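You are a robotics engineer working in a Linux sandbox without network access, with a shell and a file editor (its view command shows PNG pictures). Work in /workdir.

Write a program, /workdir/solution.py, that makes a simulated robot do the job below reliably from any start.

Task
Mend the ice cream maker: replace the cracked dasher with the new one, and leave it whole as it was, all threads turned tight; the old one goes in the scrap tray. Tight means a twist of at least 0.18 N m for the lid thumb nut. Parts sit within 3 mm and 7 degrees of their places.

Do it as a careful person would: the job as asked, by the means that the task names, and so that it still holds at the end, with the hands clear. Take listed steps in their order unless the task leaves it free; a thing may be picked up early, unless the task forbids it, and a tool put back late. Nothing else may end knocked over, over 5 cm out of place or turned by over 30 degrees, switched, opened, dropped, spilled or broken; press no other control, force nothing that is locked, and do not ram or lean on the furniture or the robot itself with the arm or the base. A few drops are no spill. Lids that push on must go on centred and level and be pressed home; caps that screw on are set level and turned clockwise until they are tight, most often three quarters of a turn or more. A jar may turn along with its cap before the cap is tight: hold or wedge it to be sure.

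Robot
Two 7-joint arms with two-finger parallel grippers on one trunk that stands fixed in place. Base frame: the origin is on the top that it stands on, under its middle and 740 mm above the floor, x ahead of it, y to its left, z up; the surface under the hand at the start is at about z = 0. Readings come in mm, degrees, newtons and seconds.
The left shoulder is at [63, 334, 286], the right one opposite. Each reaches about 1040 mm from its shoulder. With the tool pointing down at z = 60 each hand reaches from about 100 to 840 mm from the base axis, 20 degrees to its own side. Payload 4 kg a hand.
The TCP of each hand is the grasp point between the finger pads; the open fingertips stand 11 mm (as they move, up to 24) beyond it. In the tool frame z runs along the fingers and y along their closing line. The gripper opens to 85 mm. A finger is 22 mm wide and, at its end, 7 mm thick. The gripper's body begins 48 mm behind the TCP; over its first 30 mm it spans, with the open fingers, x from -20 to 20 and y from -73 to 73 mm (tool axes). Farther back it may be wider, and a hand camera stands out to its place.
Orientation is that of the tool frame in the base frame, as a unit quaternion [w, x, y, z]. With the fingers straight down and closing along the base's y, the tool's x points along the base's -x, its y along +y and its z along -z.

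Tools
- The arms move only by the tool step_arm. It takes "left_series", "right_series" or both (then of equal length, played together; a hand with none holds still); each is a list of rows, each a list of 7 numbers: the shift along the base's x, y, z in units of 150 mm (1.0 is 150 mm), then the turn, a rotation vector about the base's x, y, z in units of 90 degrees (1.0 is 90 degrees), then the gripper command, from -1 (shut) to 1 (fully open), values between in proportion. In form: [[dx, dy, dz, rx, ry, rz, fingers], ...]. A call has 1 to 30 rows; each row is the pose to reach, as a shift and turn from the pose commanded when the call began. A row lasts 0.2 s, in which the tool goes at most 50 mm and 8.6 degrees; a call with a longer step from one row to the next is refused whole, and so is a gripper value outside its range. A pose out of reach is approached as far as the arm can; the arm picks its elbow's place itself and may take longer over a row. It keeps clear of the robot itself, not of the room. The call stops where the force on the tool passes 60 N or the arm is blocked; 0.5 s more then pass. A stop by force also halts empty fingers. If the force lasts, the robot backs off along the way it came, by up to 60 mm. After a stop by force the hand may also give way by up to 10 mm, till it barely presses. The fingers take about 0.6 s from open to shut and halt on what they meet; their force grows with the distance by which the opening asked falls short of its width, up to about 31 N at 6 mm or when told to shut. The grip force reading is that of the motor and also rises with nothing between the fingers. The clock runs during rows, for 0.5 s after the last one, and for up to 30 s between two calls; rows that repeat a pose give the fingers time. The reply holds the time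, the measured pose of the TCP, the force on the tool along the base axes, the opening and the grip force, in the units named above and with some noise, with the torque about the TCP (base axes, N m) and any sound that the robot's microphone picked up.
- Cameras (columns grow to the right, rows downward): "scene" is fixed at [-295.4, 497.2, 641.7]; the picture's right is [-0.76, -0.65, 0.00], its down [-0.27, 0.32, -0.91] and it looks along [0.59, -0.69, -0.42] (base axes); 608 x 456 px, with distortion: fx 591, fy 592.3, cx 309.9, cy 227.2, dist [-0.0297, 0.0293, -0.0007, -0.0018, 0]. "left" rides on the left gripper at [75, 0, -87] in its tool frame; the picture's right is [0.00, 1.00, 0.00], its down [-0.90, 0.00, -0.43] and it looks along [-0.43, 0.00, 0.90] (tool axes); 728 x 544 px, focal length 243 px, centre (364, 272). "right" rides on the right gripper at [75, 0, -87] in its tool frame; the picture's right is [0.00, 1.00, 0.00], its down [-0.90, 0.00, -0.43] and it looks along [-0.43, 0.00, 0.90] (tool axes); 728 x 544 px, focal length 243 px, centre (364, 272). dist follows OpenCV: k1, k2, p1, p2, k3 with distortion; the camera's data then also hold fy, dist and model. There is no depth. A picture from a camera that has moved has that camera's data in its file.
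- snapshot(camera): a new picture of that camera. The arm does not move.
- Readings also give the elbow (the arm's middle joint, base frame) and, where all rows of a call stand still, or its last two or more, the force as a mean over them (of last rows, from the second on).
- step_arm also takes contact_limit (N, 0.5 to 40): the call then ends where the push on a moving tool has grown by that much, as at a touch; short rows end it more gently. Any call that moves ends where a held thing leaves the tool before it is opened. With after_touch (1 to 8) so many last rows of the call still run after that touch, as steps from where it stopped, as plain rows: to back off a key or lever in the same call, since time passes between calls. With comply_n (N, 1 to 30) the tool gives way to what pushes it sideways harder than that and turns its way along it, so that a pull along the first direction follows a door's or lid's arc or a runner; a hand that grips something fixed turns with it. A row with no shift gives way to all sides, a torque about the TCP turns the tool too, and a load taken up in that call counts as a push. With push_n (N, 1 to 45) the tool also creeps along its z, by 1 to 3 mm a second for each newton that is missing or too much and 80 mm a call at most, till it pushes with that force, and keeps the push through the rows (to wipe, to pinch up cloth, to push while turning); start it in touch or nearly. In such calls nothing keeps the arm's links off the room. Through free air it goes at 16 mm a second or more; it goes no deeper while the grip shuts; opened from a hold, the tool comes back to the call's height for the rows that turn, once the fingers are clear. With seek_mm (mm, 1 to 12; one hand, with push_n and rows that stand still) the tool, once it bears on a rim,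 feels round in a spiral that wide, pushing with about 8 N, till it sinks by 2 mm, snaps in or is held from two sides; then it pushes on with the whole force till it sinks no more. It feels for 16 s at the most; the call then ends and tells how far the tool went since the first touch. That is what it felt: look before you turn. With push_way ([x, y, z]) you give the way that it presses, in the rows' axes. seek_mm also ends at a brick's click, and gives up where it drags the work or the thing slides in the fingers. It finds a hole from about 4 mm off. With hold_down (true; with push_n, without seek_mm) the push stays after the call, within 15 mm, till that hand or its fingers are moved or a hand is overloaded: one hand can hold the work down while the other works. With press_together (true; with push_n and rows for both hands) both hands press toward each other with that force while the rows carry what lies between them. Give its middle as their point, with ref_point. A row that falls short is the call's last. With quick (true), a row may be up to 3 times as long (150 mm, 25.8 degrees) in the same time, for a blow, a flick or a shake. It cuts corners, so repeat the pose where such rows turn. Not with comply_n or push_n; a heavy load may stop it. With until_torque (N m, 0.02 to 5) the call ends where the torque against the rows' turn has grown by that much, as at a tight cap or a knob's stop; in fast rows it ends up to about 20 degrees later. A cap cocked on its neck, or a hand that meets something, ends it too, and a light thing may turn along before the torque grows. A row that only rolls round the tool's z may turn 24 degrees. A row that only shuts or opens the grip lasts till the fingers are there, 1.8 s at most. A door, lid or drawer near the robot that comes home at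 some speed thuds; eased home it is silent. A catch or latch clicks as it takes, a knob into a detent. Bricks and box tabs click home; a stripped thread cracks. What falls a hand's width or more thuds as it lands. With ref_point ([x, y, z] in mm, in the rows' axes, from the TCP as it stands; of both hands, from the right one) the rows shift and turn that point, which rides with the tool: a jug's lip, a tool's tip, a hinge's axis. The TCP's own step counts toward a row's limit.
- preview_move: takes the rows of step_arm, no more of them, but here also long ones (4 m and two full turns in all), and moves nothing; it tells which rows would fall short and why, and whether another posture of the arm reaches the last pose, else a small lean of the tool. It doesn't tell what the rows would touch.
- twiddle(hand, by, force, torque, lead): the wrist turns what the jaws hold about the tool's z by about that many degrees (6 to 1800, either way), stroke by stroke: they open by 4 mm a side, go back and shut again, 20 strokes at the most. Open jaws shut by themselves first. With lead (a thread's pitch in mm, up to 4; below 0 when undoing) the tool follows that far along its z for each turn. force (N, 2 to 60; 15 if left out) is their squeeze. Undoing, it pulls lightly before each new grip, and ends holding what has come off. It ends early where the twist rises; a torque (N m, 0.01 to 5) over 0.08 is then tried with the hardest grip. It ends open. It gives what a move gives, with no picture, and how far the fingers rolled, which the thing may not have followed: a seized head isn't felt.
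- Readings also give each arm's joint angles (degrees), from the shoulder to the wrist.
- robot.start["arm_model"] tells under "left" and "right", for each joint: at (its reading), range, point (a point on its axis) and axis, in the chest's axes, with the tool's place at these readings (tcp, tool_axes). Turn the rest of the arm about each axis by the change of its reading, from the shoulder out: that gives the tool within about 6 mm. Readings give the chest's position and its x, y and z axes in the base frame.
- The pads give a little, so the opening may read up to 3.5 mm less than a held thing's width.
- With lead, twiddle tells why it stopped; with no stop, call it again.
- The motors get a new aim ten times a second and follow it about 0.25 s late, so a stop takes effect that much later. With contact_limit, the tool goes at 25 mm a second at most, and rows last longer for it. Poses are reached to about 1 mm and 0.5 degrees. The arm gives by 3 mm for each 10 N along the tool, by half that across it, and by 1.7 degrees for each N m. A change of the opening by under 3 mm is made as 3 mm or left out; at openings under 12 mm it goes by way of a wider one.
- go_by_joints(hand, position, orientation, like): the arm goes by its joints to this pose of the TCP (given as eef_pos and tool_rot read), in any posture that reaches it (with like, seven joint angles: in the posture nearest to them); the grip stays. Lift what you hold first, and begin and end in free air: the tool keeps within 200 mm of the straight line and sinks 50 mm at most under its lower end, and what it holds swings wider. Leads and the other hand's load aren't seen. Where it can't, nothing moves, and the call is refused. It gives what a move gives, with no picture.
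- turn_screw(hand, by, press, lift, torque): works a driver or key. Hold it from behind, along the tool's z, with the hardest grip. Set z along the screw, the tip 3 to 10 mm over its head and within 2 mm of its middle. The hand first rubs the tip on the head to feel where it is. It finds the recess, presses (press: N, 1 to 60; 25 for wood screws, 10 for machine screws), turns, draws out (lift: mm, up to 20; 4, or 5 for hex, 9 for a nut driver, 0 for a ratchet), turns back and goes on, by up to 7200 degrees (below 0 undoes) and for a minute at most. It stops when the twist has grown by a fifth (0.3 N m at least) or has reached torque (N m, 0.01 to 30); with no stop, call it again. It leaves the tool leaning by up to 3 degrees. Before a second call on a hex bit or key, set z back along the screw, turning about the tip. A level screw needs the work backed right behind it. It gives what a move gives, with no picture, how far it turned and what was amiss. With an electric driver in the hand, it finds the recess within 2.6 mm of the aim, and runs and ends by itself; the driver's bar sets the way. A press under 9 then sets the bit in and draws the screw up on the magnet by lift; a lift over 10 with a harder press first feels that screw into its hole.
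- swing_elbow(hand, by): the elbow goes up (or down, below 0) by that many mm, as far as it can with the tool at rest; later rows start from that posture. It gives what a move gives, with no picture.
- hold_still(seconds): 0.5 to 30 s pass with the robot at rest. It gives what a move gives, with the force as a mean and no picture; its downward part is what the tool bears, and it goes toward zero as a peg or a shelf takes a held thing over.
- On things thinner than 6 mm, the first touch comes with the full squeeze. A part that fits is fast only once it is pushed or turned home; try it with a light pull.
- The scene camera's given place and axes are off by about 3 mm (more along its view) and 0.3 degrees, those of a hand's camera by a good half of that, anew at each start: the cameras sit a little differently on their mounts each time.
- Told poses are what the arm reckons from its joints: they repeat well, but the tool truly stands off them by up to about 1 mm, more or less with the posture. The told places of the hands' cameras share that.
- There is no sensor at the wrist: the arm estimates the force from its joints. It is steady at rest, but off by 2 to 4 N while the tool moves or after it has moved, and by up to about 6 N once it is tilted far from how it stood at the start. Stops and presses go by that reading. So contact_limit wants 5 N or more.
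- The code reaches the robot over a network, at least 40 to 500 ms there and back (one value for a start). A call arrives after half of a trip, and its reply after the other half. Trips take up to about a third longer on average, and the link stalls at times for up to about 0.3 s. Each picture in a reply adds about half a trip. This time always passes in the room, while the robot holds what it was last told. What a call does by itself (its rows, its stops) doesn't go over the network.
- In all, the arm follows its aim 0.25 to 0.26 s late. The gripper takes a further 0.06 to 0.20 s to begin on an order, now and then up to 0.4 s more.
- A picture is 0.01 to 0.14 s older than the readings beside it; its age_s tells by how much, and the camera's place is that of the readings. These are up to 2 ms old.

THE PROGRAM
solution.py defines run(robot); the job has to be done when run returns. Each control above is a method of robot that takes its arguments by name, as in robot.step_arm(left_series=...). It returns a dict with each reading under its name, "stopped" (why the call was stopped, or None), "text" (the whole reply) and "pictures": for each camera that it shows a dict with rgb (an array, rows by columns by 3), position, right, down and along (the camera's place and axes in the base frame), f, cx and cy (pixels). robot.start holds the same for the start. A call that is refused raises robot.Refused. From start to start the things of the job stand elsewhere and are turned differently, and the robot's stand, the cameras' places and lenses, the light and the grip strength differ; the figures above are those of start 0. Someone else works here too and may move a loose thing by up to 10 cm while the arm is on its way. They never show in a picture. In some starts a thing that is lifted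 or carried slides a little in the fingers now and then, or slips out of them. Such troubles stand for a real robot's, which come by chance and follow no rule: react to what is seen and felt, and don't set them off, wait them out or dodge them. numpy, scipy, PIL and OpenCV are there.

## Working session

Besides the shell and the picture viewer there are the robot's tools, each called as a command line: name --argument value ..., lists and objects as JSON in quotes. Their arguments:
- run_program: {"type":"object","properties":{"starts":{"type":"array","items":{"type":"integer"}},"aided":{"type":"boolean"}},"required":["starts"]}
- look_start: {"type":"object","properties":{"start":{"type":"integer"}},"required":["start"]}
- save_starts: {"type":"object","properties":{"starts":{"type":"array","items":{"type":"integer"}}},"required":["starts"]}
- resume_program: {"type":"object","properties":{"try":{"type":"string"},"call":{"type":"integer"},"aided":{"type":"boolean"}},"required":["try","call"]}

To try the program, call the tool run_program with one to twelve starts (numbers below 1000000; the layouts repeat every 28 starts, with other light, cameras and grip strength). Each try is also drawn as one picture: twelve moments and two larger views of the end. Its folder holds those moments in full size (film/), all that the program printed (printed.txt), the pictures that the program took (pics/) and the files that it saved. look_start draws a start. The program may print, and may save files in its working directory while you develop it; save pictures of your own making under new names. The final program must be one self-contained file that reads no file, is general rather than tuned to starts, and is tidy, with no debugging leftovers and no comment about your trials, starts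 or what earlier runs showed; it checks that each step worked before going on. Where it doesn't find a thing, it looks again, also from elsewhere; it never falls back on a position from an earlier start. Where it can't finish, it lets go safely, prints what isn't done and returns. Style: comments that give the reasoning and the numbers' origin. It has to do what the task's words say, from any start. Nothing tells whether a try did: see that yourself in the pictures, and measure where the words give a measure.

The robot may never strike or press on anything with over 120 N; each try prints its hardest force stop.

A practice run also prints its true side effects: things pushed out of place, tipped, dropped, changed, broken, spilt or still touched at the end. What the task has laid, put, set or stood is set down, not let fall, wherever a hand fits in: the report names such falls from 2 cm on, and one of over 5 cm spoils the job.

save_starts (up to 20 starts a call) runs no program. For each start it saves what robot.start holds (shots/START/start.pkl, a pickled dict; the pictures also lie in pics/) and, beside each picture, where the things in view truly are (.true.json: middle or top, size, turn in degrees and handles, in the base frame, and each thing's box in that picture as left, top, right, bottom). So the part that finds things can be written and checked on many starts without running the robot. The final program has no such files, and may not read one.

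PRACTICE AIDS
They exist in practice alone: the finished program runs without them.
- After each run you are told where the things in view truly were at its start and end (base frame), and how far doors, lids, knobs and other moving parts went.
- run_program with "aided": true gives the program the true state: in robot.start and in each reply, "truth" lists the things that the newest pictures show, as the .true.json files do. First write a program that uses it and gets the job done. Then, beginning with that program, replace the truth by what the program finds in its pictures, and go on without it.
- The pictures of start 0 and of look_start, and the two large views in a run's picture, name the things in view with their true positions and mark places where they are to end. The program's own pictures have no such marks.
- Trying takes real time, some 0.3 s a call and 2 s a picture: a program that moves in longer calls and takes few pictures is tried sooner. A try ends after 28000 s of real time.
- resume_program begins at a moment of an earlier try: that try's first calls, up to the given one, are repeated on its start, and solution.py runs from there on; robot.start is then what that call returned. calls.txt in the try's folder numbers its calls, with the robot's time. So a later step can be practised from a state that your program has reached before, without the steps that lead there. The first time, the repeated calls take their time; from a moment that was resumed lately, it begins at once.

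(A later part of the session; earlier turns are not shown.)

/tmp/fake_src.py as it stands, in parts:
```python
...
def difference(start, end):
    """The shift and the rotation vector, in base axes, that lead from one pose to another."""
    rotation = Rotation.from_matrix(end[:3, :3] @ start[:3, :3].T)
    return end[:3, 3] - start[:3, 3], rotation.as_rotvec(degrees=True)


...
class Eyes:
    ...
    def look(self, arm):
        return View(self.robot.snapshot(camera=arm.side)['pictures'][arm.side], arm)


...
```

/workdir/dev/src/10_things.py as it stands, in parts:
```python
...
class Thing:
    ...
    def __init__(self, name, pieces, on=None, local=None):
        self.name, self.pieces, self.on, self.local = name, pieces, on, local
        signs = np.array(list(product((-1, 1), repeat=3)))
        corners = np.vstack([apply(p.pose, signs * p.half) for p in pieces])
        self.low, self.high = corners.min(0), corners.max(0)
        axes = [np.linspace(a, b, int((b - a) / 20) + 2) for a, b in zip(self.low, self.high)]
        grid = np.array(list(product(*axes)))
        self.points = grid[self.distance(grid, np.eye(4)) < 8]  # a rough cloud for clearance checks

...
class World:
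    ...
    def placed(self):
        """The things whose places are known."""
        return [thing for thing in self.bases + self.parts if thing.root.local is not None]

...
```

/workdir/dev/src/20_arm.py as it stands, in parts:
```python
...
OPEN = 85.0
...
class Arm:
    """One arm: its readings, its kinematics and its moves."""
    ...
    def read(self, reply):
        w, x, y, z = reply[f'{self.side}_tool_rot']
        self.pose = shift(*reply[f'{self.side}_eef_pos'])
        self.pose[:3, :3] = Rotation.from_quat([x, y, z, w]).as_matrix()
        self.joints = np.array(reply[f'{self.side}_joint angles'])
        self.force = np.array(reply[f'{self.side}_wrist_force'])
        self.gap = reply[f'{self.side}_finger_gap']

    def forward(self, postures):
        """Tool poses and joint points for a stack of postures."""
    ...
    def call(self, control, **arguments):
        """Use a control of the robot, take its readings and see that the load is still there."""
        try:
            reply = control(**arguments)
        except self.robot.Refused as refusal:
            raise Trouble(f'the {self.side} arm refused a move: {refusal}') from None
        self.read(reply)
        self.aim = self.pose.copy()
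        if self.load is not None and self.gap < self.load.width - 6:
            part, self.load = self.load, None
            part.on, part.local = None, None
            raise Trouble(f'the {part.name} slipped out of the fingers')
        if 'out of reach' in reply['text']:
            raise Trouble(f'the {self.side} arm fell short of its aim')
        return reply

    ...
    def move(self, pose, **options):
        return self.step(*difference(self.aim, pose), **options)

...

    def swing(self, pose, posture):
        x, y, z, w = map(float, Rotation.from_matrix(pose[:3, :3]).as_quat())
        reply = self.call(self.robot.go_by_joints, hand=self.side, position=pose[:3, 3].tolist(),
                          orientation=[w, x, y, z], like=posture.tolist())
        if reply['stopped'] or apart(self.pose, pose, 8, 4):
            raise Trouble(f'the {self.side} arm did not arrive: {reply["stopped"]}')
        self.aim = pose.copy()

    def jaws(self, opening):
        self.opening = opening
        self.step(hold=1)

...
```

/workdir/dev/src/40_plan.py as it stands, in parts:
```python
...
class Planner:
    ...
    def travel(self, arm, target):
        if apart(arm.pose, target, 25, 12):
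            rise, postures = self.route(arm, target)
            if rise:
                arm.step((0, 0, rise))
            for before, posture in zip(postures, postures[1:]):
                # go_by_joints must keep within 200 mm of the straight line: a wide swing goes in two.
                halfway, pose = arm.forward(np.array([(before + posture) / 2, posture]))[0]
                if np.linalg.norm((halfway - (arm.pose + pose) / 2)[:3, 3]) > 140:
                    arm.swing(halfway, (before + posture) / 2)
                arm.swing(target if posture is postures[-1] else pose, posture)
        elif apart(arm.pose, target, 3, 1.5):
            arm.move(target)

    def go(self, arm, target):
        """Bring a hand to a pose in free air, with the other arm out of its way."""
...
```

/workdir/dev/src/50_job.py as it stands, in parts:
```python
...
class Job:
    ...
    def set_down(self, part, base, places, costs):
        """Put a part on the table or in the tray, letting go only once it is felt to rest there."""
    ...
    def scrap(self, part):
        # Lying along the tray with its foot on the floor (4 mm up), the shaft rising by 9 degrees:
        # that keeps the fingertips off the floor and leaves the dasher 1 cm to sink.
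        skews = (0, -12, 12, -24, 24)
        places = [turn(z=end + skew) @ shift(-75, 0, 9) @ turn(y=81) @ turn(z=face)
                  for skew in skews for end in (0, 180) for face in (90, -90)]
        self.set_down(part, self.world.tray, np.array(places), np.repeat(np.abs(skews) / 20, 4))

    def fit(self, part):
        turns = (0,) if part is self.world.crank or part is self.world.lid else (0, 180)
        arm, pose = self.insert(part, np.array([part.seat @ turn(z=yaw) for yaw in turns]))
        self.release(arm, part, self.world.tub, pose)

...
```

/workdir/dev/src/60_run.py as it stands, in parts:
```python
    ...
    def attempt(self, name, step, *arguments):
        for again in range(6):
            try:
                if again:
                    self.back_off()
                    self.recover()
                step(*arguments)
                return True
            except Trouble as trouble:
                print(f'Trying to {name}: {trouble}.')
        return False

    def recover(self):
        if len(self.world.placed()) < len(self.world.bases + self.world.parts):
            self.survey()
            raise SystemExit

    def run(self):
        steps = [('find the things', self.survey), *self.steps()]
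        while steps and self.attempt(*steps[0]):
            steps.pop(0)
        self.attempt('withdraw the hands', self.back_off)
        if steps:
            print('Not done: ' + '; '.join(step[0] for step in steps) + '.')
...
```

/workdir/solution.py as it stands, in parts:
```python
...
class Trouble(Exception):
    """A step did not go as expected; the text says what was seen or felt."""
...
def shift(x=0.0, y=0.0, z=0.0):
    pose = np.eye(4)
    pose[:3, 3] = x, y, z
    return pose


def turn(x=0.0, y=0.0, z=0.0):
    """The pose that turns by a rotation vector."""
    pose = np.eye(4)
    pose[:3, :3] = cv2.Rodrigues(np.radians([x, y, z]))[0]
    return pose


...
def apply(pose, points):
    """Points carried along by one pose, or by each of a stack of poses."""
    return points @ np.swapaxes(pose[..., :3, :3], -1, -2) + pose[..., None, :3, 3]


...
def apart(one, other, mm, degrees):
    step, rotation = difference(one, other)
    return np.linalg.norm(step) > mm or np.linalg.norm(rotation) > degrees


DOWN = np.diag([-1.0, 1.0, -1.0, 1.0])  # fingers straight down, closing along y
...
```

```bash
cd /workdir && cat > /tmp/t.py <<'E'
import pickle,glob
exec(''.join(open(f).read() for f in sorted(glob.glob('/workdir/dev/src/[0-9]*.py'))))
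np.set_printoptions(suppress=True, precision=1, linewidth=250)
st = pickle.load(open('/workdir/runs/017_start4/start.pkl','rb'))
print(st['arm_model']['right']['range'], st['arm_model']['left']['range'])
class R: start=st
arm=Arm(R,'right')
for a,b in (([52.1,16.5,0.8,132.1,-75.3,17.8,105.1],[51.4,21.6,0,134,82.7,-17.2,-51.6]),([41.9,-2.3,-9,108,-23.2,50.1,46.4],[51.4,27,0,135.7,62.2,-19.4,-30.1]),([-21,17,-88,112,22,38,-7],[51,27,-1,134,38,-14,-22])):
    T,J=arm.forward(np.linspace(a,b,11))
    for t,j in zip(T,J): print(t[:3,3],t[:3,2]*100,difference(T[0],t)[1], j[3], j[5])
    print()
E
python3 /tmp/t.py
```

```text
[[-175.0, 175.0], [-126.0, 126.0], [-175.0, 175.0], [2.0, 145.0], [-175.0, 175.0], [-117.0, 117.0], [-175.0, 175.0]] [[-175.0, 175.0], [-126.0, 126.0], [-175.0, 175.0], [2.0, 145.0], [-175.0, 175.0], [-117.0, 117.0], [-175.0, 175.0]]
[248.5  53.  156.8] [  4.   51.8 -85.4] [-0. -0.  0.] [ 137.7 -238.9  689.3] [ 235.9 -107.5  421.1]
[260.3  26.9 140.1] [  7.8  43.3 -89.8] [-5.4 -1.4 -1.9] [ 140.  -236.2  688.2] [ 236.1 -107.3  418. ]
[277.9   7.9 130.6] [ 13.5  37.1 -91.9] [-9.1 -4.1 -4. ] [ 142.3 -233.5  687.1] [ 236.2 -107.1  414.9]
[297.4  -2.2 127.1] [ 19.8  33.8 -92. ] [-10.8  -7.3  -5.9] [ 144.6 -230.8  685.9] [ 236.3 -107.   411.8]
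[314.8  -2.8 128.1] [ 25.4  33.6 -90.7] [-10.6 -10.3  -7.3] [ 146.9 -228.1  684.8] [ 236.4 -106.9  408.8]
[326.4   4.9 131.5] [ 29.1  36.1 -88.6] [ -8.8 -12.4  -7.9] [ 149.2 -225.4  683.6] [ 236.4 -106.8  405.7]
[329.5  18.3 135.3] [ 30.1  40.4 -86.4] [ -6.1 -13.2  -7.6] [ 151.5 -222.7  682.3] [ 236.5 -106.8  402.7]
[322.5  33.8 137.7] [ 27.8  45.4 -84.6] [ -3.1 -12.2  -6.5] [ 153.9 -220.1  681.1] [ 236.6 -106.8  399.7]
[305.4  47.5 137.4] [ 22.3  49.8 -83.8] [-0.6 -9.6 -4.6] [ 156.2 -217.5  679.8] [ 236.6 -106.8  396.7]
[279.8  55.1 133.5] [ 14.   52.4 -84. ] [ 0.6 -5.3 -2.3] [ 158.5 -214.9  678.4] [ 236.7 -106.9  393.7]
[248.5  53.4 126.2] [  3.8  51.8 -85.4] [-0.  -0.   0.2] [ 160.8 -212.3  677.1] [ 236.8 -106.9  390.7]

[248.3  53.1 356.6] [  3.9  51.8 -85.4] [ 0. -0. -0.] [  50.3 -346.   706.2] [ 236.5 -107.4  621. ]
[288.9  39.5 319.1] [ 14.   45.  -88.2] [-3.9 -3.4 -6. ] [  66.4 -331.4  706.6] [245.6 -99.9 592. ]
[323.3  28.2 287.5] [ 23.   39.5 -89. ] [ -6.5  -7.  -10.5] [  82.  -316.3  705.8] [252.2 -94.  562.8]
[350.3  21.3 260.7] [ 30.3  35.9 -88.3] [ -7.8 -10.6 -13.3] [  97.  -300.8  704. ] [256.6 -89.9 534. ]
[368.8  19.7 236.9] [ 35.6  34.6 -86.8] [ -8.  -13.5 -14.6] [ 111.5 -284.9  701. ] [258.9 -87.5 505.6]
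[377.6  23.5 214.3] [ 38.3  35.6 -85.2] [ -7.2 -15.5 -14.4] [ 125.3 -268.6  697. ] [259.1 -86.8 478.1]
[375.4  31.4 191.4] [ 38.1  38.5 -84. ] [ -5.7 -16.  -12.9] [ 138.4 -252.   691.9] [257.5 -87.9 451.6]
[361.4  41.1 167.5] [ 34.6  42.5 -83.6] [ -3.9 -14.9 -10.4] [ 150.8 -235.2  685.7] [254.3 -90.5 426.4]
[335.1  50.  142.8] [ 27.7  46.7 -84. ] [ -2.1 -11.8  -7.2] [ 162.5 -218.2  678.4] [249.6 -94.6 402.7]
[296.9  55.  118.3] [ 17.3  50.2 -84.8] [-0.7 -6.8 -3.6] [ 173.3 -201.1  670.1] [ 243.6 -100.2  380.7]
[248.1  53.3  96.1] [  3.8  51.8 -85.4] [ 0.   0.1 -0. ] [ 183.3 -184.   660.8] [ 236.6 -107.1  360.6]

[295.8  47.9 309.8] [ 17.9  47.6 -86.1] [-0. -0. -0.] [ 164.9 -382.6  690.1] [240.5 -99.5 576.3]
[304.4  53.9 285.8] [ 17.7  48.5 -85.7] [ 0.8  0.6 -0.8] [ 177.9 -369.8  688. ] [249.9 -96.2 550.9]
[310.5  58.9 260.7] [ 17.4  49.1 -85.4] [ 1.3  1.1 -1.3] [ 189.2 -354.6  685.7] [256.9 -93.  525. ]
[314.1  62.6 235.2] [ 17.1  49.3 -85.3] [ 1.5  1.5 -1.7] [ 198.6 -337.3  683.2] [261.3 -90.1 499.2]
[315.5  64.8 210. ] [ 16.9  49.4 -85.3] [ 1.6  1.8 -1.9] [ 205.7 -318.   680.5] [263.4 -88.  474.1]
[315.   65.5 185.8] [ 16.7  49.2 -85.4] [ 1.5  1.9 -2. ] [ 210.  -297.2  677.7] [263.4 -86.9 450.1]
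[313.   64.7 163.1] [ 16.7  49.  -85.6] [ 1.3  1.8 -1.8] [ 211.5 -275.2  674.7] [261.4 -86.9 427.9]
[310.   62.6 142.6] [ 16.9  48.7 -85.7] [ 1.1  1.6 -1.5] [ 209.7 -252.6  671.5] [257.9 -88.2 407.8]
[306.1  59.5 124.8] [ 17.2  48.5 -85.7] [ 0.9  1.1 -1.1] [ 204.6 -229.6  668.1] [253.1 -90.8 390.2]
[301.8  55.6 110.3] [ 17.7  48.5 -85.7] [ 0.7  0.5 -0.6] [ 196.2 -206.9  664.5] [247.2 -94.4 375.4]
[297.1  51.6  99.3] [ 18.4  48.7 -85.4] [ 0.7 -0.4  0.1] [ 184.3 -185.   660.8] [240.5 -99.1 363.6]
```

```bash
cd /workdir && python3 - <<'E'
p='dev/src/20_arm.py'; s=open(p).read()
a=s.index("    def swing(self"); b=s.index("    def jaws(self")
s=s[:a]+'''    def swing(self, first, last, pose):
        """Go by the joints from one posture to another, whose tool pose is given.

        The robot takes only ways that keep near the straight one, so a wide arc goes in halves.
        """
        middle = (first + last) / 2
        halfway = self.forward(middle[None])[0][0]
        way, rotation = difference(self.pose, pose)
        chord = turn(*rotation / 2) @ self.pose
        chord[:3, 3] = self.pose[:3, 3] + way / 2
        if not apart(halfway, chord, 80, 7):
            x, y, z, w = map(float, Rotation.from_matrix(pose[:3, :3]).as_quat())
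            try:
                reply = self.call(self.robot.go_by_joints, hand=self.side, position=pose[:3, 3].tolist(),
                                  orientation=[w, x, y, z], like=last.tolist())
            except self.robot.Refused:
                if not apart(halfway, chord, 12, 3):
                    self.move(pose)
                    return
            else:
                if reply['stopped'] or apart(self.pose, pose, 8, 4):
                    raise Trouble(f'the {self.side} arm did not arrive: {reply["stopped"]}')
                self.aim = pose.copy()
                return
        if np.abs(last - first).max() < 8:
            raise Trouble(f'the {self.side} arm cannot follow its way')
        self.swing(first, middle, halfway)
        self.swing(middle, last, pose)

'''+s[b:]
s=s.replace('''        try:
            reply = control(**arguments)
        except self.robot.Refused as refusal:
            raise Trouble(f'the {self.side} arm refused a move: {refusal}') from None
''','''        reply = control(**arguments)
''')
open(p,'w').write(s)
p='dev/src/40_plan.py'; s=open(p).read()
a=s.index("            for before, posture in zip(postures"); b=s.index("        elif apart(arm.pose, target, 3")
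s=s[:a]+'''            poses = [*arm.forward(np.array(postures))[0][1:-1], target]
            for first, last, pose in zip(postures, postures[1:], poses):
                arm.swing(first, last, pose)
'''+s[b:]
open(p,'w').write(s)
p='dev/src/50_job.py'; s=open(p).read()
a=s.index("        skews = (0, -12"); b=s.index("    def fit(self")
s=s[:a]+'''        places, costs = [], []
        for skew, end, face in product((0, -12, 12, -24, 24, -36, 36), (0, 180), (90, -90)):
            lying = shift(z=9) @ turn(z=end + skew) @ turn(y=81) @ turn(z=face)
            corners = apply(lying, part.corners)[:, :2]
            places.append(shift(*-(corners.min(0) + corners.max(0)) / 2) @ lying)
            costs.append(abs(skew) / 20)
        self.set_down(part, self.world.tray, np.array(places), np.array(costs))

'''+s[b:]
open(p,'w').write(s)
p='dev/src/10_things.py'; s=open(p).read()
s=s.replace("        corners = np.vstack([apply(p.pose, signs * p.half) for p in pieces])\n        self.low, self.high = corners.min(0), corners.max(0)","        self.corners = np.vstack([apply(p.pose, signs * p.half) for p in pieces])\n        self.low, self.high = self.corners.min(0), self.corners.max(0)")
open(p,'w').write(s)
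p='dev/src/60_run.py'; s=open(p).read()
s=s.replace("except Trouble as trouble","except (Trouble, self.robot.Refused) as trouble")
open(p,'w').write(s)
open('dev/aid.py','a').write('''
def recover(self):
    if len(self.world.placed()) < len(self.world.bases + self.world.parts):
        arm = self.planner.last; p = arm.pose[:2, 3].copy(); arm.jaws(OPEN)
        for z, dy in ((330, 0), (260, 70)):
            h = np.degrees(np.arctan2(*(p - arm.shoulder[:2])[::-1]))
            self.planner.go(arm, shift(*p, z) @ turn(z=h + 180 + dy) @ DOWN); self.eyes.look(arm)
        print([(t['name'], t.get('centre'), t['yaw'], t.get('tilt')) for t in _S['truth']])
        raise SystemExit
Job.recover = recover
''')
E
bash dev/fakeall.sh | grep -v '\[\]$'; cat dev/src/[0-9]*.py dev/log.py dev/aid.py > solution.py
```

```text
(no output)
```

run_program --starts '[4,11,2,3,5,6,8,9,12,13,14,15]' --aided true

```text
start 4: the program ran to its end; ended at 612 s after 250 calls; force stops 0; side effects: none; picture: runs/019_start4/film.png
truly, at the start (base frame, mm): ice cream tub middle [232.0, -245.0, 68.0], turned -90.0 degrees; new dasher middle [362.0, -325.0, 82.0], turned -87.0 degrees; ice cream lid middle [232.0, -245.0, 134.0], turned -90.0 degrees; ice cream crank middle [231.0, -268.0, 176.0], turned -90.0 degrees; lid thumb nut middle [232.0, -157.0, 132.0], turned -90.0 degrees; lid thumb nut middle [231.0, -333.0, 132.0], turned -90.0 degrees; cracked dasher middle [232.0, -245.0, 94.0], turned -90.0 degrees; scrap top [253.0, 105.0, 4.0], turned -94.0 degrees; ice cream leaflet middle [599.0, -292.0, 133.0], turned -92.0 degrees; dasher holder middle [362.0, -325.0, 11.0], turned -87.0 degrees
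truly, at the end (base frame, mm): ice cream tub middle [230.0, -245.0, 68.0], turned -90.0 degrees; new dasher middle [230.0, -245.0, 94.0], turned -91.0 degrees; ice cream lid middle [230.0, -245.0, 134.0], turned -90.0 degrees; ice cream crank middle [230.0, -268.0, 176.0], turned -90.0 degrees; lid thumb nut middle [231.0, -157.0, 132.0], turned -145.0 degrees; lid thumb nut middle [230.0, -333.0, 132.0], turned -164.0 degrees; cracked dasher middle [252.0, 104.0, 9.0], turned -4.0 degrees; scrap top [253.0, 105.0, 4.0], turned -94.0 degrees; dasher holder middle [362.0, -325.0, 11.0], turned -87.0 degrees; ice cream leaflet middle [599.0, -292.0, 133.0], turned -92.0 degrees; scrap tray middle [253.0, 105.0, 15.0], turned -94.0 degrees

start 11: the program ran to its end; ended at 325 s after 133 calls; force stops 0; side effects: none; picture: runs/019_start11/film.png
truly, at the start (base frame, mm): ice cream tub middle [369.0, -401.0, 68.0], turned -73.0 degrees; new dasher middle [106.0, -487.0, 82.0], turned -106.0 degrees; ice cream lid middle [369.0, -401.0, 134.0], turned -73.0 degrees; ice cream crank middle [376.0, -423.0, 176.0], turned -73.0 degrees; lid thumb nut middle [344.0, -317.0, 132.0], turned -73.0 degrees; lid thumb nut middle [395.0, -486.0, 132.0], turned -73.0 degrees; cracked dasher middle [369.0, -401.0, 94.0], turned -73.0 degrees; scrap top [337.0, -142.0, 4.0], turned 98.0 degrees; ice cream leaflet middle [631.0, -186.0, 133.0], turned -92.0 degrees; scrap tray middle [337.0, -142.0, 15.0], turned 98.0 degrees; dasher holder middle [106.0, -487.0, 11.0], turned -106.0 degrees
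truly, at the end (base frame, mm): ice cream tub middle [369.0, -402.0, 68.0], turned -73.0 degrees; new dasher middle [106.0, -487.0, 82.0], turned -106.0 degrees; ice cream lid middle [220.0, 90.0, 19.0], turned 5.0 degrees; ice cream crank middle [513.0, -510.0, 23.0], turned 0.0 degrees; lid thumb nut middle [491.0, -630.0, 11.0], turned -144.0 degrees; lid thumb nut middle [371.0, -600.0, 11.0], turned -116.0 degrees; cracked dasher middle [380.0, -398.0, 94.0], turned -71.0 degrees; scrap top [337.0, -142.0, 4.0], turned 98.0 degrees; scrap tray middle [337.0, -142.0, 15.0], turned 98.0 degrees; ice cream leaflet middle [631.0, -186.0, 133.0], turned -92.0 degrees; dasher holder middle [106.0, -487.0, 11.0], turned -106.0 degrees
Trying to lay the cracked dasher in the scrap tray: the cracked dasher slipped out of the fingers.
[('ice cream tub', [369.0, -402.0, 68.0], -73.0, 0), ('new dasher', [106.0, -487.0, 82.0], -106.0, 0), ('ice cream lid', [220.0, 90.0, 19.0], 5.0, 0), ('ice cream crank', [513.0, -510.0, 23.0], 0.0, 0), ('lid thumb nut', [491.0, -630.0, 11.0], -144.0, 0), ('lid thumb nut', [371.0, -600.0, 11.0], -116.0, 0), ('cracked dasher', [380.0, -398.0, 94.0], -71.0, 9), ('scrap', None, 98.0, None), ('scrap tray', [337.0, -142.0, 15.0], 98.0, 0), ('ice cream leaflet', [631.0, -186.0, 133.0], -92.0, 0), ('dasher holder', [106.0, -487.0, 11.0], -106.0, 0)]

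start 2: the program ran to its end; ended at 49 s after 22 calls; force stops 0; side effects: none; picture: runs/019_start2/film.png
truly, at the start (base frame, mm): ice cream tub middle [221.0, -120.0, 68.0], turned -142.0 degrees; new dasher middle [245.0, -358.0, 82.0], turned -86.0 degrees; ice cream lid middle [221.0, -120.0, 134.0], turned -142.0 degrees; ice cream crank middle [203.0, -133.0, 176.0], turned -142.0 degrees; lid thumb nut middle [291.0, -66.0, 132.0], turned -142.0 degrees; lid thumb nut middle [152.0, -173.0, 132.0], turned -142.0 degrees; cracked dasher middle [221.0, -120.0, 94.0], turned -142.0 degrees; scrap top [337.0, 133.0, 4.0], turned -113.0 degrees; ice cream leaflet middle [579.0, -226.0, 133.0], turned -80.0 degrees; scrap tray middle [337.0, 133.0, 15.0], turned -113.0 degrees; dasher holder middle [245.0, -358.0, 11.0], turned -86.0 degrees
truly, at the end (base frame, mm): ice cream tub middle [221.0, -120.0, 68.0], turned -142.0 degrees; new dasher middle [245.0, -358.0, 82.0], turned -86.0 degrees; ice cream lid middle [221.0, -120.0, 134.0], turned -142.0 degrees; ice cream crank middle [435.0, -112.0, 13.0], turned 67.0 degrees; lid thumb nut middle [291.0, -66.0, 132.0], turned -142.0 degrees; lid thumb nut middle [152.0, -173.0, 132.0], turned -142.0 degrees; cracked dasher middle [222.0, -119.0, 94.0], turned -142.0 degrees; scrap top [337.0, 133.0, 4.0], turned -113.0 degrees; ice cream leaflet middle [579.0, -226.0, 133.0], turned -81.0 degrees; dasher holder middle [245.0, -358.0, 11.0], turned -86.0 degrees; scrap tray middle [337.0, 133.0, 15.0], turned -113.0 degrees
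Trying to take off the crank: the crank slipped out of the fingers.
[('ice cream tub', [221.0, -120.0, 68.0], -142.0, 0), ('new dasher', [245.0, -358.0, 82.0], -86.0, 0), ('ice cream lid', [221.0, -120.0, 134.0], -142.0, 0), ('ice cream crank', [435.0, -112.0, 13.0], 67.0, 159), ('lid thumb nut', [291.0, -66.0, 132.0], -142.0, 0), ('lid thumb nut', [152.0, -173.0, 132.0], -142.0, 0), ('cracked dasher', [222.0, -119.0, 94.0], -142.0, 0), ('scrap', None, -113.0, None), ('ice cream leaflet', [579.0, -226.0, 133.0], -81.0, 0), ('dasher holder', [245.0, -358.0, 11.0], -86.0, 0), ('scrap tray', [337.0, 133.0, 15.0], -113.0, 0)]

start 3: the program ran to its end; ended at 266 s after 117 calls; force stops 0; side effects: none; picture: runs/019_start3/film.png
truly, at the start (base frame, mm): ice cream tub middle [330.0, -184.0, 68.0], turned -105.0 degrees; new dasher middle [193.0, -469.0, 82.0], turned -104.0 degrees; ice cream lid middle [330.0, -184.0, 134.0], turned -105.0 degrees; ice cream crank middle [324.0, -206.0, 176.0], turned -105.0 degrees; lid thumb nut middle [353.0, -99.0, 132.0], turned -105.0 degrees; lid thumb nut middle [307.0, -269.0, 132.0], turned -105.0 degrees; cracked dasher middle [330.0, -184.0, 94.0], turned -105.0 degrees; scrap top [319.0, 99.0, 4.0], turned -99.0 degrees; ice cream leaflet middle [623.0, -120.0, 133.0], turned -92.0 degrees; dasher holder middle [193.0, -469.0, 11.0], turned -104.0 degrees; scrap tray middle [319.0, 99.0, 15.0], turned -99.0 degrees
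truly, at the end (base frame, mm): ice cream tub middle [330.0, -184.0, 68.0], turned -105.0 degrees; new dasher middle [193.0, -469.0, 82.0], turned -104.0 degrees; ice cream lid middle [329.0, -184.0, 134.0], turned -105.0 degrees; ice cream crank middle [408.0, -330.0, 23.0], turned 180.0 degrees; lid thumb nut middle [160.0, -151.0, 11.0], turned -164.0 degrees; lid thumb nut middle [430.0, -450.0, 11.0], turned -173.0 degrees; cracked dasher middle [330.0, -184.0, 94.0], turned -105.0 degrees; scrap top [319.0, 99.0, 4.0], turned -99.0 degrees; ice cream leaflet middle [623.0, -120.0, 133.0], turned -92.0 degrees; scrap tray middle [319.0, 99.0, 15.0], turned -99.0 degrees; dasher holder middle [193.0, -469.0, 11.0], turned -104.0 degrees
Trying to take off the lid: the lid slipped out of the fingers.
[('ice cream tub', [330.0, -184.0, 68.0], -105.0, 0), ('new dasher', [193.0, -469.0, 82.0], -104.0, 0), ('ice cream lid', [329.0, -184.0, 134.0], -105.0, 0), ('ice cream crank', [408.0, -330.0, 23.0], 180.0, 0), ('lid thumb nut', [160.0, -151.0, 11.0], -164.0, 0), ('lid thumb nut', [430.0, -450.0, 11.0], -173.0, 0), ('cracked dasher', [330.0, -184.0, 94.0], -105.0, 0), ('scrap', None, -99.0, None), ('ice cream leaflet', [623.0, -120.0, 133.0], -92.0, 0), ('scrap tray', [319.0, 99.0, 15.0], -99.0, 0), ('dasher holder', [193.0, -469.0, 11.0], -104.0, 0)]

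start 5: the program ran to its end; ended at 585 s after 248 calls; force stops 0; side effects: none; picture: runs/019_start5/film.png
truly, at the start (base frame, mm): ice cream tub middle [294.0, -157.0, 68.0], turned -109.0 degrees; new dasher middle [337.0, -387.0, 82.0], turned -129.0 degrees; ice cream lid middle [294.0, -157.0, 134.0], turned -109.0 degrees; ice cream crank middle [287.0, -179.0, 176.0], turned -109.0 degrees; lid thumb nut middle [322.0, -74.0, 132.0], turned -109.0 degrees; lid thumb nut middle [266.0, -241.0, 132.0], turned -109.0 degrees; cracked dasher middle [294.0, -157.0, 94.0], turned -109.0 degrees; scrap top [277.0, 136.0, 4.0], turned -56.0 degrees; dasher holder middle [337.0, -387.0, 11.0], turned -129.0 degrees; ice cream leaflet middle [588.0, -165.0, 133.0], turned -103.0 degrees; scrap tray middle [277.0, 136.0, 15.0], turned -56.0 degrees
truly, at the end (base frame, mm): ice cream tub middle [294.0, -157.0, 68.0], turned -109.0 degrees; new dasher middle [294.0, -157.0, 94.0], turned -109.0 degrees; ice cream lid middle [294.0, -156.0, 134.0], turned -109.0 degrees; ice cream crank middle [287.0, -179.0, 176.0], turned -109.0 degrees; lid thumb nut middle [322.0, -73.0, 132.0], turned -175.0 degrees; lid thumb nut middle [265.0, -240.0, 132.0], turned -167.0 degrees; cracked dasher middle [277.0, 135.0, 9.0], turned 34.0 degrees; scrap top [277.0, 136.0, 4.0], turned -56.0 degrees; ice cream leaflet middle [588.0, -165.0, 133.0], turned -103.0 degrees; dasher holder middle [337.0, -387.0, 11.0], turned -129.0 degrees; scrap tray middle [277.0, 136.0, 15.0], turned -56.0 degrees

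start 6: the program ran to its end; ended at 640 s after 274 calls; force stops 0; side effects: none; picture: runs/019_start6/film.png
truly, at the start (base frame, mm): ice cream tub middle [263.0, -194.0, 68.0], turned -127.0 degrees; new dasher middle [242.0, -398.0, 82.0], turned -115.0 degrees; ice cream lid middle [263.0, -194.0, 134.0], turned -127.0 degrees; ice cream crank middle [249.0, -212.0, 176.0], turned -127.0 degrees; lid thumb nut middle [315.0, -123.0, 132.0], turned -127.0 degrees; lid thumb nut middle [210.0, -264.0, 132.0], turned -127.0 degrees; cracked dasher middle [263.0, -194.0, 94.0], turned -127.0 degrees; scrap top [291.0, 178.0, 4.0], turned -65.0 degrees; ice cream leaflet middle [538.0, -245.0, 133.0], turned -101.0 degrees; dasher holder middle [242.0, -398.0, 11.0], turned -115.0 degrees
truly, at the end (base frame, mm): ice cream tub middle [263.0, -194.0, 68.0], turned -127.0 degrees; new dasher middle [263.0, -194.0, 94.0], turned -127.0 degrees; ice cream lid middle [262.0, -195.0, 134.0], turned -127.0 degrees; ice cream crank middle [249.0, -213.0, 176.0], turned -127.0 degrees; lid thumb nut middle [316.0, -124.0, 132.0], turned 168.0 degrees; lid thumb nut middle [210.0, -264.0, 132.0], turned -175.0 degrees; cracked dasher middle [292.0, 177.0, 9.0], turned 25.0 degrees; scrap top [291.0, 178.0, 4.0], turned -65.0 degrees; dasher holder middle [242.0, -398.0, 11.0], turned -115.0 degrees; ice cream leaflet middle [538.0, -245.0, 133.0], turned -101.0 degrees; scrap tray middle [291.0, 178.0, 15.0], turned -65.0 degrees

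start 8: the program ran to its end; ended at 575 s after 249 calls; force stops 0; side effects: none; picture: runs/019_start8/film.png
truly, at the start (base frame, mm): ice cream tub middle [405.0, -223.0, 68.0], turned -92.0 degrees; new dasher middle [302.0, -470.0, 82.0], turned -62.0 degrees; ice cream lid middle [405.0, -223.0, 134.0], turned -92.0 degrees; ice cream crank middle [405.0, -246.0, 176.0], turned -92.0 degrees; lid thumb nut middle [408.0, -135.0, 132.0], turned -92.0 degrees; lid thumb nut middle [402.0, -311.0, 132.0], turned -92.0 degrees; cracked dasher middle [405.0, -223.0, 94.0], turned -92.0 degrees; scrap top [344.0, 12.0, 4.0], turned -92.0 degrees; ice cream leaflet middle [629.0, -208.0, 133.0], turned -86.0 degrees; dasher holder middle [302.0, -470.0, 11.0], turned -62.0 degrees; scrap tray middle [344.0, 12.0, 15.0], turned -92.0 degrees
truly, at the end (base frame, mm): ice cream tub middle [405.0, -223.0, 68.0], turned -92.0 degrees; new dasher middle [405.0, -223.0, 94.0], turned -93.0 degrees; ice cream lid middle [406.0, -223.0, 134.0], turned -92.0 degrees; ice cream crank middle [404.0, -245.0, 176.0], turned -92.0 degrees; lid thumb nut middle [408.0, -135.0, 132.0], turned -137.0 degrees; lid thumb nut middle [402.0, -311.0, 132.0], turned -177.0 degrees; cracked dasher middle [340.0, 13.0, 9.0], turned -170.0 degrees; scrap top [344.0, 12.0, 4.0], turned -92.0 degrees; ice cream leaflet middle [629.0, -208.0, 133.0], turned -86.0 degrees; scrap tray middle [344.0, 12.0, 15.0], turned -92.0 degrees; dasher holder middle [301.0, -470.0, 11.0], turned -62.0 degrees

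start 9: the program ran to its end; ended at 595 s after 258 calls; force stops 0; side effects: none; picture: runs/019_start9/film.png
truly, at the start (base frame, mm): ice cream tub middle [308.0, -78.0, 68.0], turned -113.0 degrees; new dasher middle [196.0, -417.0, 82.0], turned -110.0 degrees; ice cream lid middle [308.0, -78.0, 134.0], turned -113.0 degrees; ice cream crank middle [299.0, -99.0, 176.0], turned -113.0 degrees; lid thumb nut middle [342.0, 3.0, 132.0], turned -113.0 degrees; lid thumb nut middle [274.0, -159.0, 132.0], turned -113.0 degrees; cracked dasher middle [308.0, -78.0, 94.0], turned -113.0 degrees; scrap top [403.0, 193.0, 4.0], turned -107.0 degrees; ice cream leaflet middle [576.0, -170.0, 133.0], turned -102.0 degrees; scrap tray middle [403.0, 193.0, 15.0], turned -107.0 degrees
truly, at the end (base frame, mm): ice cream tub middle [307.0, -78.0, 68.0], turned -114.0 degrees; new dasher middle [308.0, -78.0, 94.0], turned -114.0 degrees; ice cream lid middle [307.0, -78.0, 134.0], turned -114.0 degrees; ice cream crank middle [298.0, -99.0, 176.0], turned -114.0 degrees; lid thumb nut middle [343.0, 3.0, 132.0], turned -173.0 degrees; lid thumb nut middle [272.0, -159.0, 132.0], turned 176.0 degrees; cracked dasher middle [402.0, 192.0, 9.0], turned 163.0 degrees; scrap top [403.0, 193.0, 4.0], turned -107.0 degrees; ice cream leaflet middle [576.0, -170.0, 133.0], turned -102.0 degrees; scrap tray middle [403.0, 193.0, 15.0], turned -107.0 degrees; dasher holder middle [196.0, -417.0, 11.0], turned -110.0 degrees

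start 12: the program ran to its end; ended at 527 s after 320 calls; force stops 0; side effects: ic lid is still touched; picture: runs/019_start12/film.png
truly, at the start (base frame, mm): ice cream tub middle [283.0, -307.0, 68.0], turned -159.0 degrees; new dasher middle [144.0, -518.0, 82.0], turned -88.0 degrees; ice cream lid middle [283.0, -307.0, 134.0], turned -159.0 degrees; ice cream crank middle [262.0, -315.0, 176.0], turned -159.0 degrees; lid thumb nut middle [365.0, -275.0, 132.0], turned -159.0 degrees; lid thumb nut middle [201.0, -338.0, 132.0], turned -159.0 degrees; cracked dasher middle [283.0, -307.0, 94.0], turned -159.0 degrees; scrap top [278.0, -69.0, 4.0], turned -97.0 degrees; ice cream leaflet middle [588.0, -205.0, 133.0], turned -82.0 degrees; scrap tray middle [278.0, -69.0, 15.0], turned -97.0 degrees; dasher holder middle [144.0, -518.0, 11.0], turned -88.0 degrees
truly, at the end (base frame, mm): ice cream tub middle [283.0, -307.0, 68.0], turned -159.0 degrees; new dasher middle [288.0, -318.0, 93.0], turned -159.0 degrees; ice cream lid middle [283.0, -307.0, 233.0], turned -161.0 degrees; ice cream crank middle [408.0, -419.0, 23.0], turned -180.0 degrees; lid thumb nut middle [369.0, -539.0, 11.0], turned 107.0 degrees; lid thumb nut middle [400.0, -181.0, 11.0], turned -179.0 degrees; cracked dasher middle [273.0, -67.0, 9.0], turned -175.0 degrees; scrap top [278.0, -69.0, 4.0], turned -97.0 degrees; scrap tray middle [278.0, -69.0, 15.0], turned -97.0 degrees; dasher holder middle [144.0, -518.0, 11.0], turned -88.0 degrees; ice cream leaflet middle [588.0, -205.0, 133.0], turned -82.0 degrees
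Trying to put on the lid: the lid stops 51 mm above its seat.
Trying to put on the lid: the lid stops 47 mm above its seat.
Trying to put on the lid: the lid stops 44 mm above its seat.
Trying to put on the lid: the lid stops 45 mm above its seat.
Trying to put on the lid: the lid stops 44 mm above its seat.
Trying to put on the lid: the lid stops 43 mm above its seat.
Not done: put on the lid; screw the first thumb nut tight; screw the second thumb nut tight; put on the crank.

start 13: the program ran to its end; ended at 871 s after 456 calls; force stops 0; side effects: ic crank is still touched; picture: runs/019_start13/film.png
truly, at the start (base frame, mm): ice cream tub middle [223.0, -149.0, 68.0], turned -76.0 degrees; new dasher middle [236.0, -366.0, 82.0], turned -55.0 degrees; ice cream lid middle [223.0, -149.0, 134.0], turned -76.0 degrees; ice cream crank middle [229.0, -171.0, 176.0], turned -76.0 degrees; lid thumb nut middle [203.0, -64.0, 132.0], turned -76.0 degrees; lid thumb nut middle [244.0, -235.0, 132.0], turned -76.0 degrees; cracked dasher middle [223.0, -149.0, 94.0], turned -76.0 degrees; scrap top [325.0, 120.0, 4.0], turned -118.0 degrees; ice cream leaflet middle [628.0, -168.0, 133.0], turned -94.0 degrees; scrap tray middle [325.0, 120.0, 15.0], turned -118.0 degrees; dasher holder middle [236.0, -366.0, 11.0], turned -55.0 degrees
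truly, at the end (base frame, mm): ice cream tub middle [223.0, -148.0, 68.0], turned -76.0 degrees; new dasher middle [223.0, -148.0, 94.0], turned -76.0 degrees; ice cream lid middle [223.0, -149.0, 134.0], turned -76.0 degrees; ice cream crank middle [227.0, -168.0, 241.0], turned -76.0 degrees; lid thumb nut middle [202.0, -63.0, 132.0], turned 176.0 degrees; lid thumb nut middle [244.0, -234.0, 132.0], turned -142.0 degrees; cracked dasher middle [325.0, 118.0, 9.0], turned -28.0 degrees; scrap top [325.0, 120.0, 4.0], turned -118.0 degrees; dasher holder middle [236.0, -366.0, 11.0], turned -55.0 degrees; scrap tray middle [325.0, 120.0, 15.0], turned -118.0 degrees; ice cream leaflet middle [628.0, -168.0, 133.0], turned -94.0 degrees
   off take off the crank crank [-1.4 -1.6 -2.9] [-0.3  0.2  0.1] 5
Trying to screw the second thumb nut tight: the fingers closed to 0 mm instead of on the second thumb nut.
   off screw the second thumb nut tight second thumb nut [-99.  15.   0.] [0. 0. 0.] 0
Trying to screw the second thumb nut tight: the second thumb nut has moved.
   off put on the crank crank [-3.1 -3.1  0. ] [0. 0. 0.] 18
   off put on the crank crank [-0.4  0.7 -3.2] [-0.   0.1  0. ] 19
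Trying to put on the crank: the crank stops 11 mm above its seat.
Trying to put on the crank: the crank stops 5 mm above its seat.
Trying to put on the crank: the crank stops 11 mm above its seat.
Trying to put on the crank: the crank stops 11 mm above its seat.
Trying to put on the crank: the crank stops 11 mm above its seat.
Trying to put on the crank: the crank stops 11 mm above its seat.
Not done: put on the crank.

start 14: the program ran to its end; ended at 552 s after 255 calls; force stops 0; side effects: none; picture: runs/019_start14/film.png
truly, at the start (base frame, mm): ice cream tub middle [365.0, -149.0, 68.0], turned -164.0 degrees; new dasher middle [336.0, -422.0, 82.0], turned -110.0 degrees; ice cream lid middle [365.0, -149.0, 134.0], turned -164.0 degrees; ice cream crank middle [343.0, -155.0, 176.0], turned -164.0 degrees; lid thumb nut middle [450.0, -125.0, 132.0], turned -164.0 degrees; lid thumb nut middle [281.0, -173.0, 132.0], turned -164.0 degrees; cracked dasher middle [365.0, -149.0, 94.0], turned -164.0 degrees; scrap top [410.0, 152.0, 4.0], turned -127.0 degrees; dasher holder middle [336.0, -422.0, 11.0], turned -110.0 degrees; scrap tray middle [410.0, 152.0, 15.0], turned -127.0 degrees; ice cream leaflet middle [617.0, -198.0, 133.0], turned -91.0 degrees
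truly, at the end (base frame, mm): ice cream tub middle [365.0, -149.0, 68.0], turned -164.0 degrees; new dasher middle [365.0, -149.0, 94.0], turned 16.0 degrees; ice cream lid middle [366.0, -149.0, 134.0], turned -164.0 degrees; ice cream crank middle [343.0, -156.0, 176.0], turned -164.0 degrees; lid thumb nut middle [450.0, -125.0, 132.0], turned 134.0 degrees; lid thumb nut middle [280.0, -173.0, 132.0], turned 130.0 degrees; cracked dasher middle [410.0, 151.0, 9.0], turned 143.0 degrees; scrap top [410.0, 152.0, 4.0], turned -127.0 degrees; ice cream leaflet middle [617.0, -198.0, 133.0], turned -91.0 degrees; dasher holder middle [335.0, -422.0, 11.0], turned -110.0 degrees; scrap tray middle [410.0, 152.0, 15.0], turned -127.0 degrees

start 15: the program ran to its end; ended at 598 s after 283 calls; force stops 0; side effects: none; picture: runs/019_start15/film.png
truly, at the start (base frame, mm): ice cream tub middle [246.0, -167.0, 68.0], turned -152.0 degrees; new dasher middle [390.0, -413.0, 82.0], turned -62.0 degrees; ice cream lid middle [246.0, -167.0, 134.0], turned -152.0 degrees; ice cream crank middle [226.0, -177.0, 176.0], turned -152.0 degrees; lid thumb nut middle [323.0, -125.0, 132.0], turned -152.0 degrees; lid thumb nut middle [168.0, -208.0, 132.0], turned -152.0 degrees; cracked dasher middle [246.0, -167.0, 94.0], turned -152.0 degrees; scrap top [521.0, 189.0, 4.0], turned -78.0 degrees; ice cream leaflet middle [633.0, -216.0, 133.0], turned -77.0 degrees; dasher holder middle [390.0, -413.0, 11.0], turned -62.0 degrees; scrap tray middle [521.0, 189.0, 15.0], turned -78.0 degrees
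truly, at the end (base frame, mm): ice cream tub middle [246.0, -166.0, 68.0], turned -152.0 degrees; new dasher middle [246.0, -166.0, 94.0], turned 27.0 degrees; ice cream lid middle [247.0, -166.0, 134.0], turned -152.0 degrees; ice cream crank middle [226.0, -177.0, 176.0], turned -153.0 degrees; lid thumb nut middle [324.0, -125.0, 132.0], turned 160.0 degrees; lid thumb nut middle [168.0, -207.0, 132.0], turned 156.0 degrees; cracked dasher middle [525.0, 186.0, 9.0], turned -168.0 degrees; scrap top [521.0, 189.0, 4.0], turned -78.0 degrees; dasher holder middle [390.0, -414.0, 11.0], turned -62.0 degrees; ice cream leaflet middle [633.0, -216.0, 133.0], turned -77.0 degrees
   off take off the crank crank [ 0.9 -1.1 -2.8] [ 0.1  0.1 -0.2] 4
```

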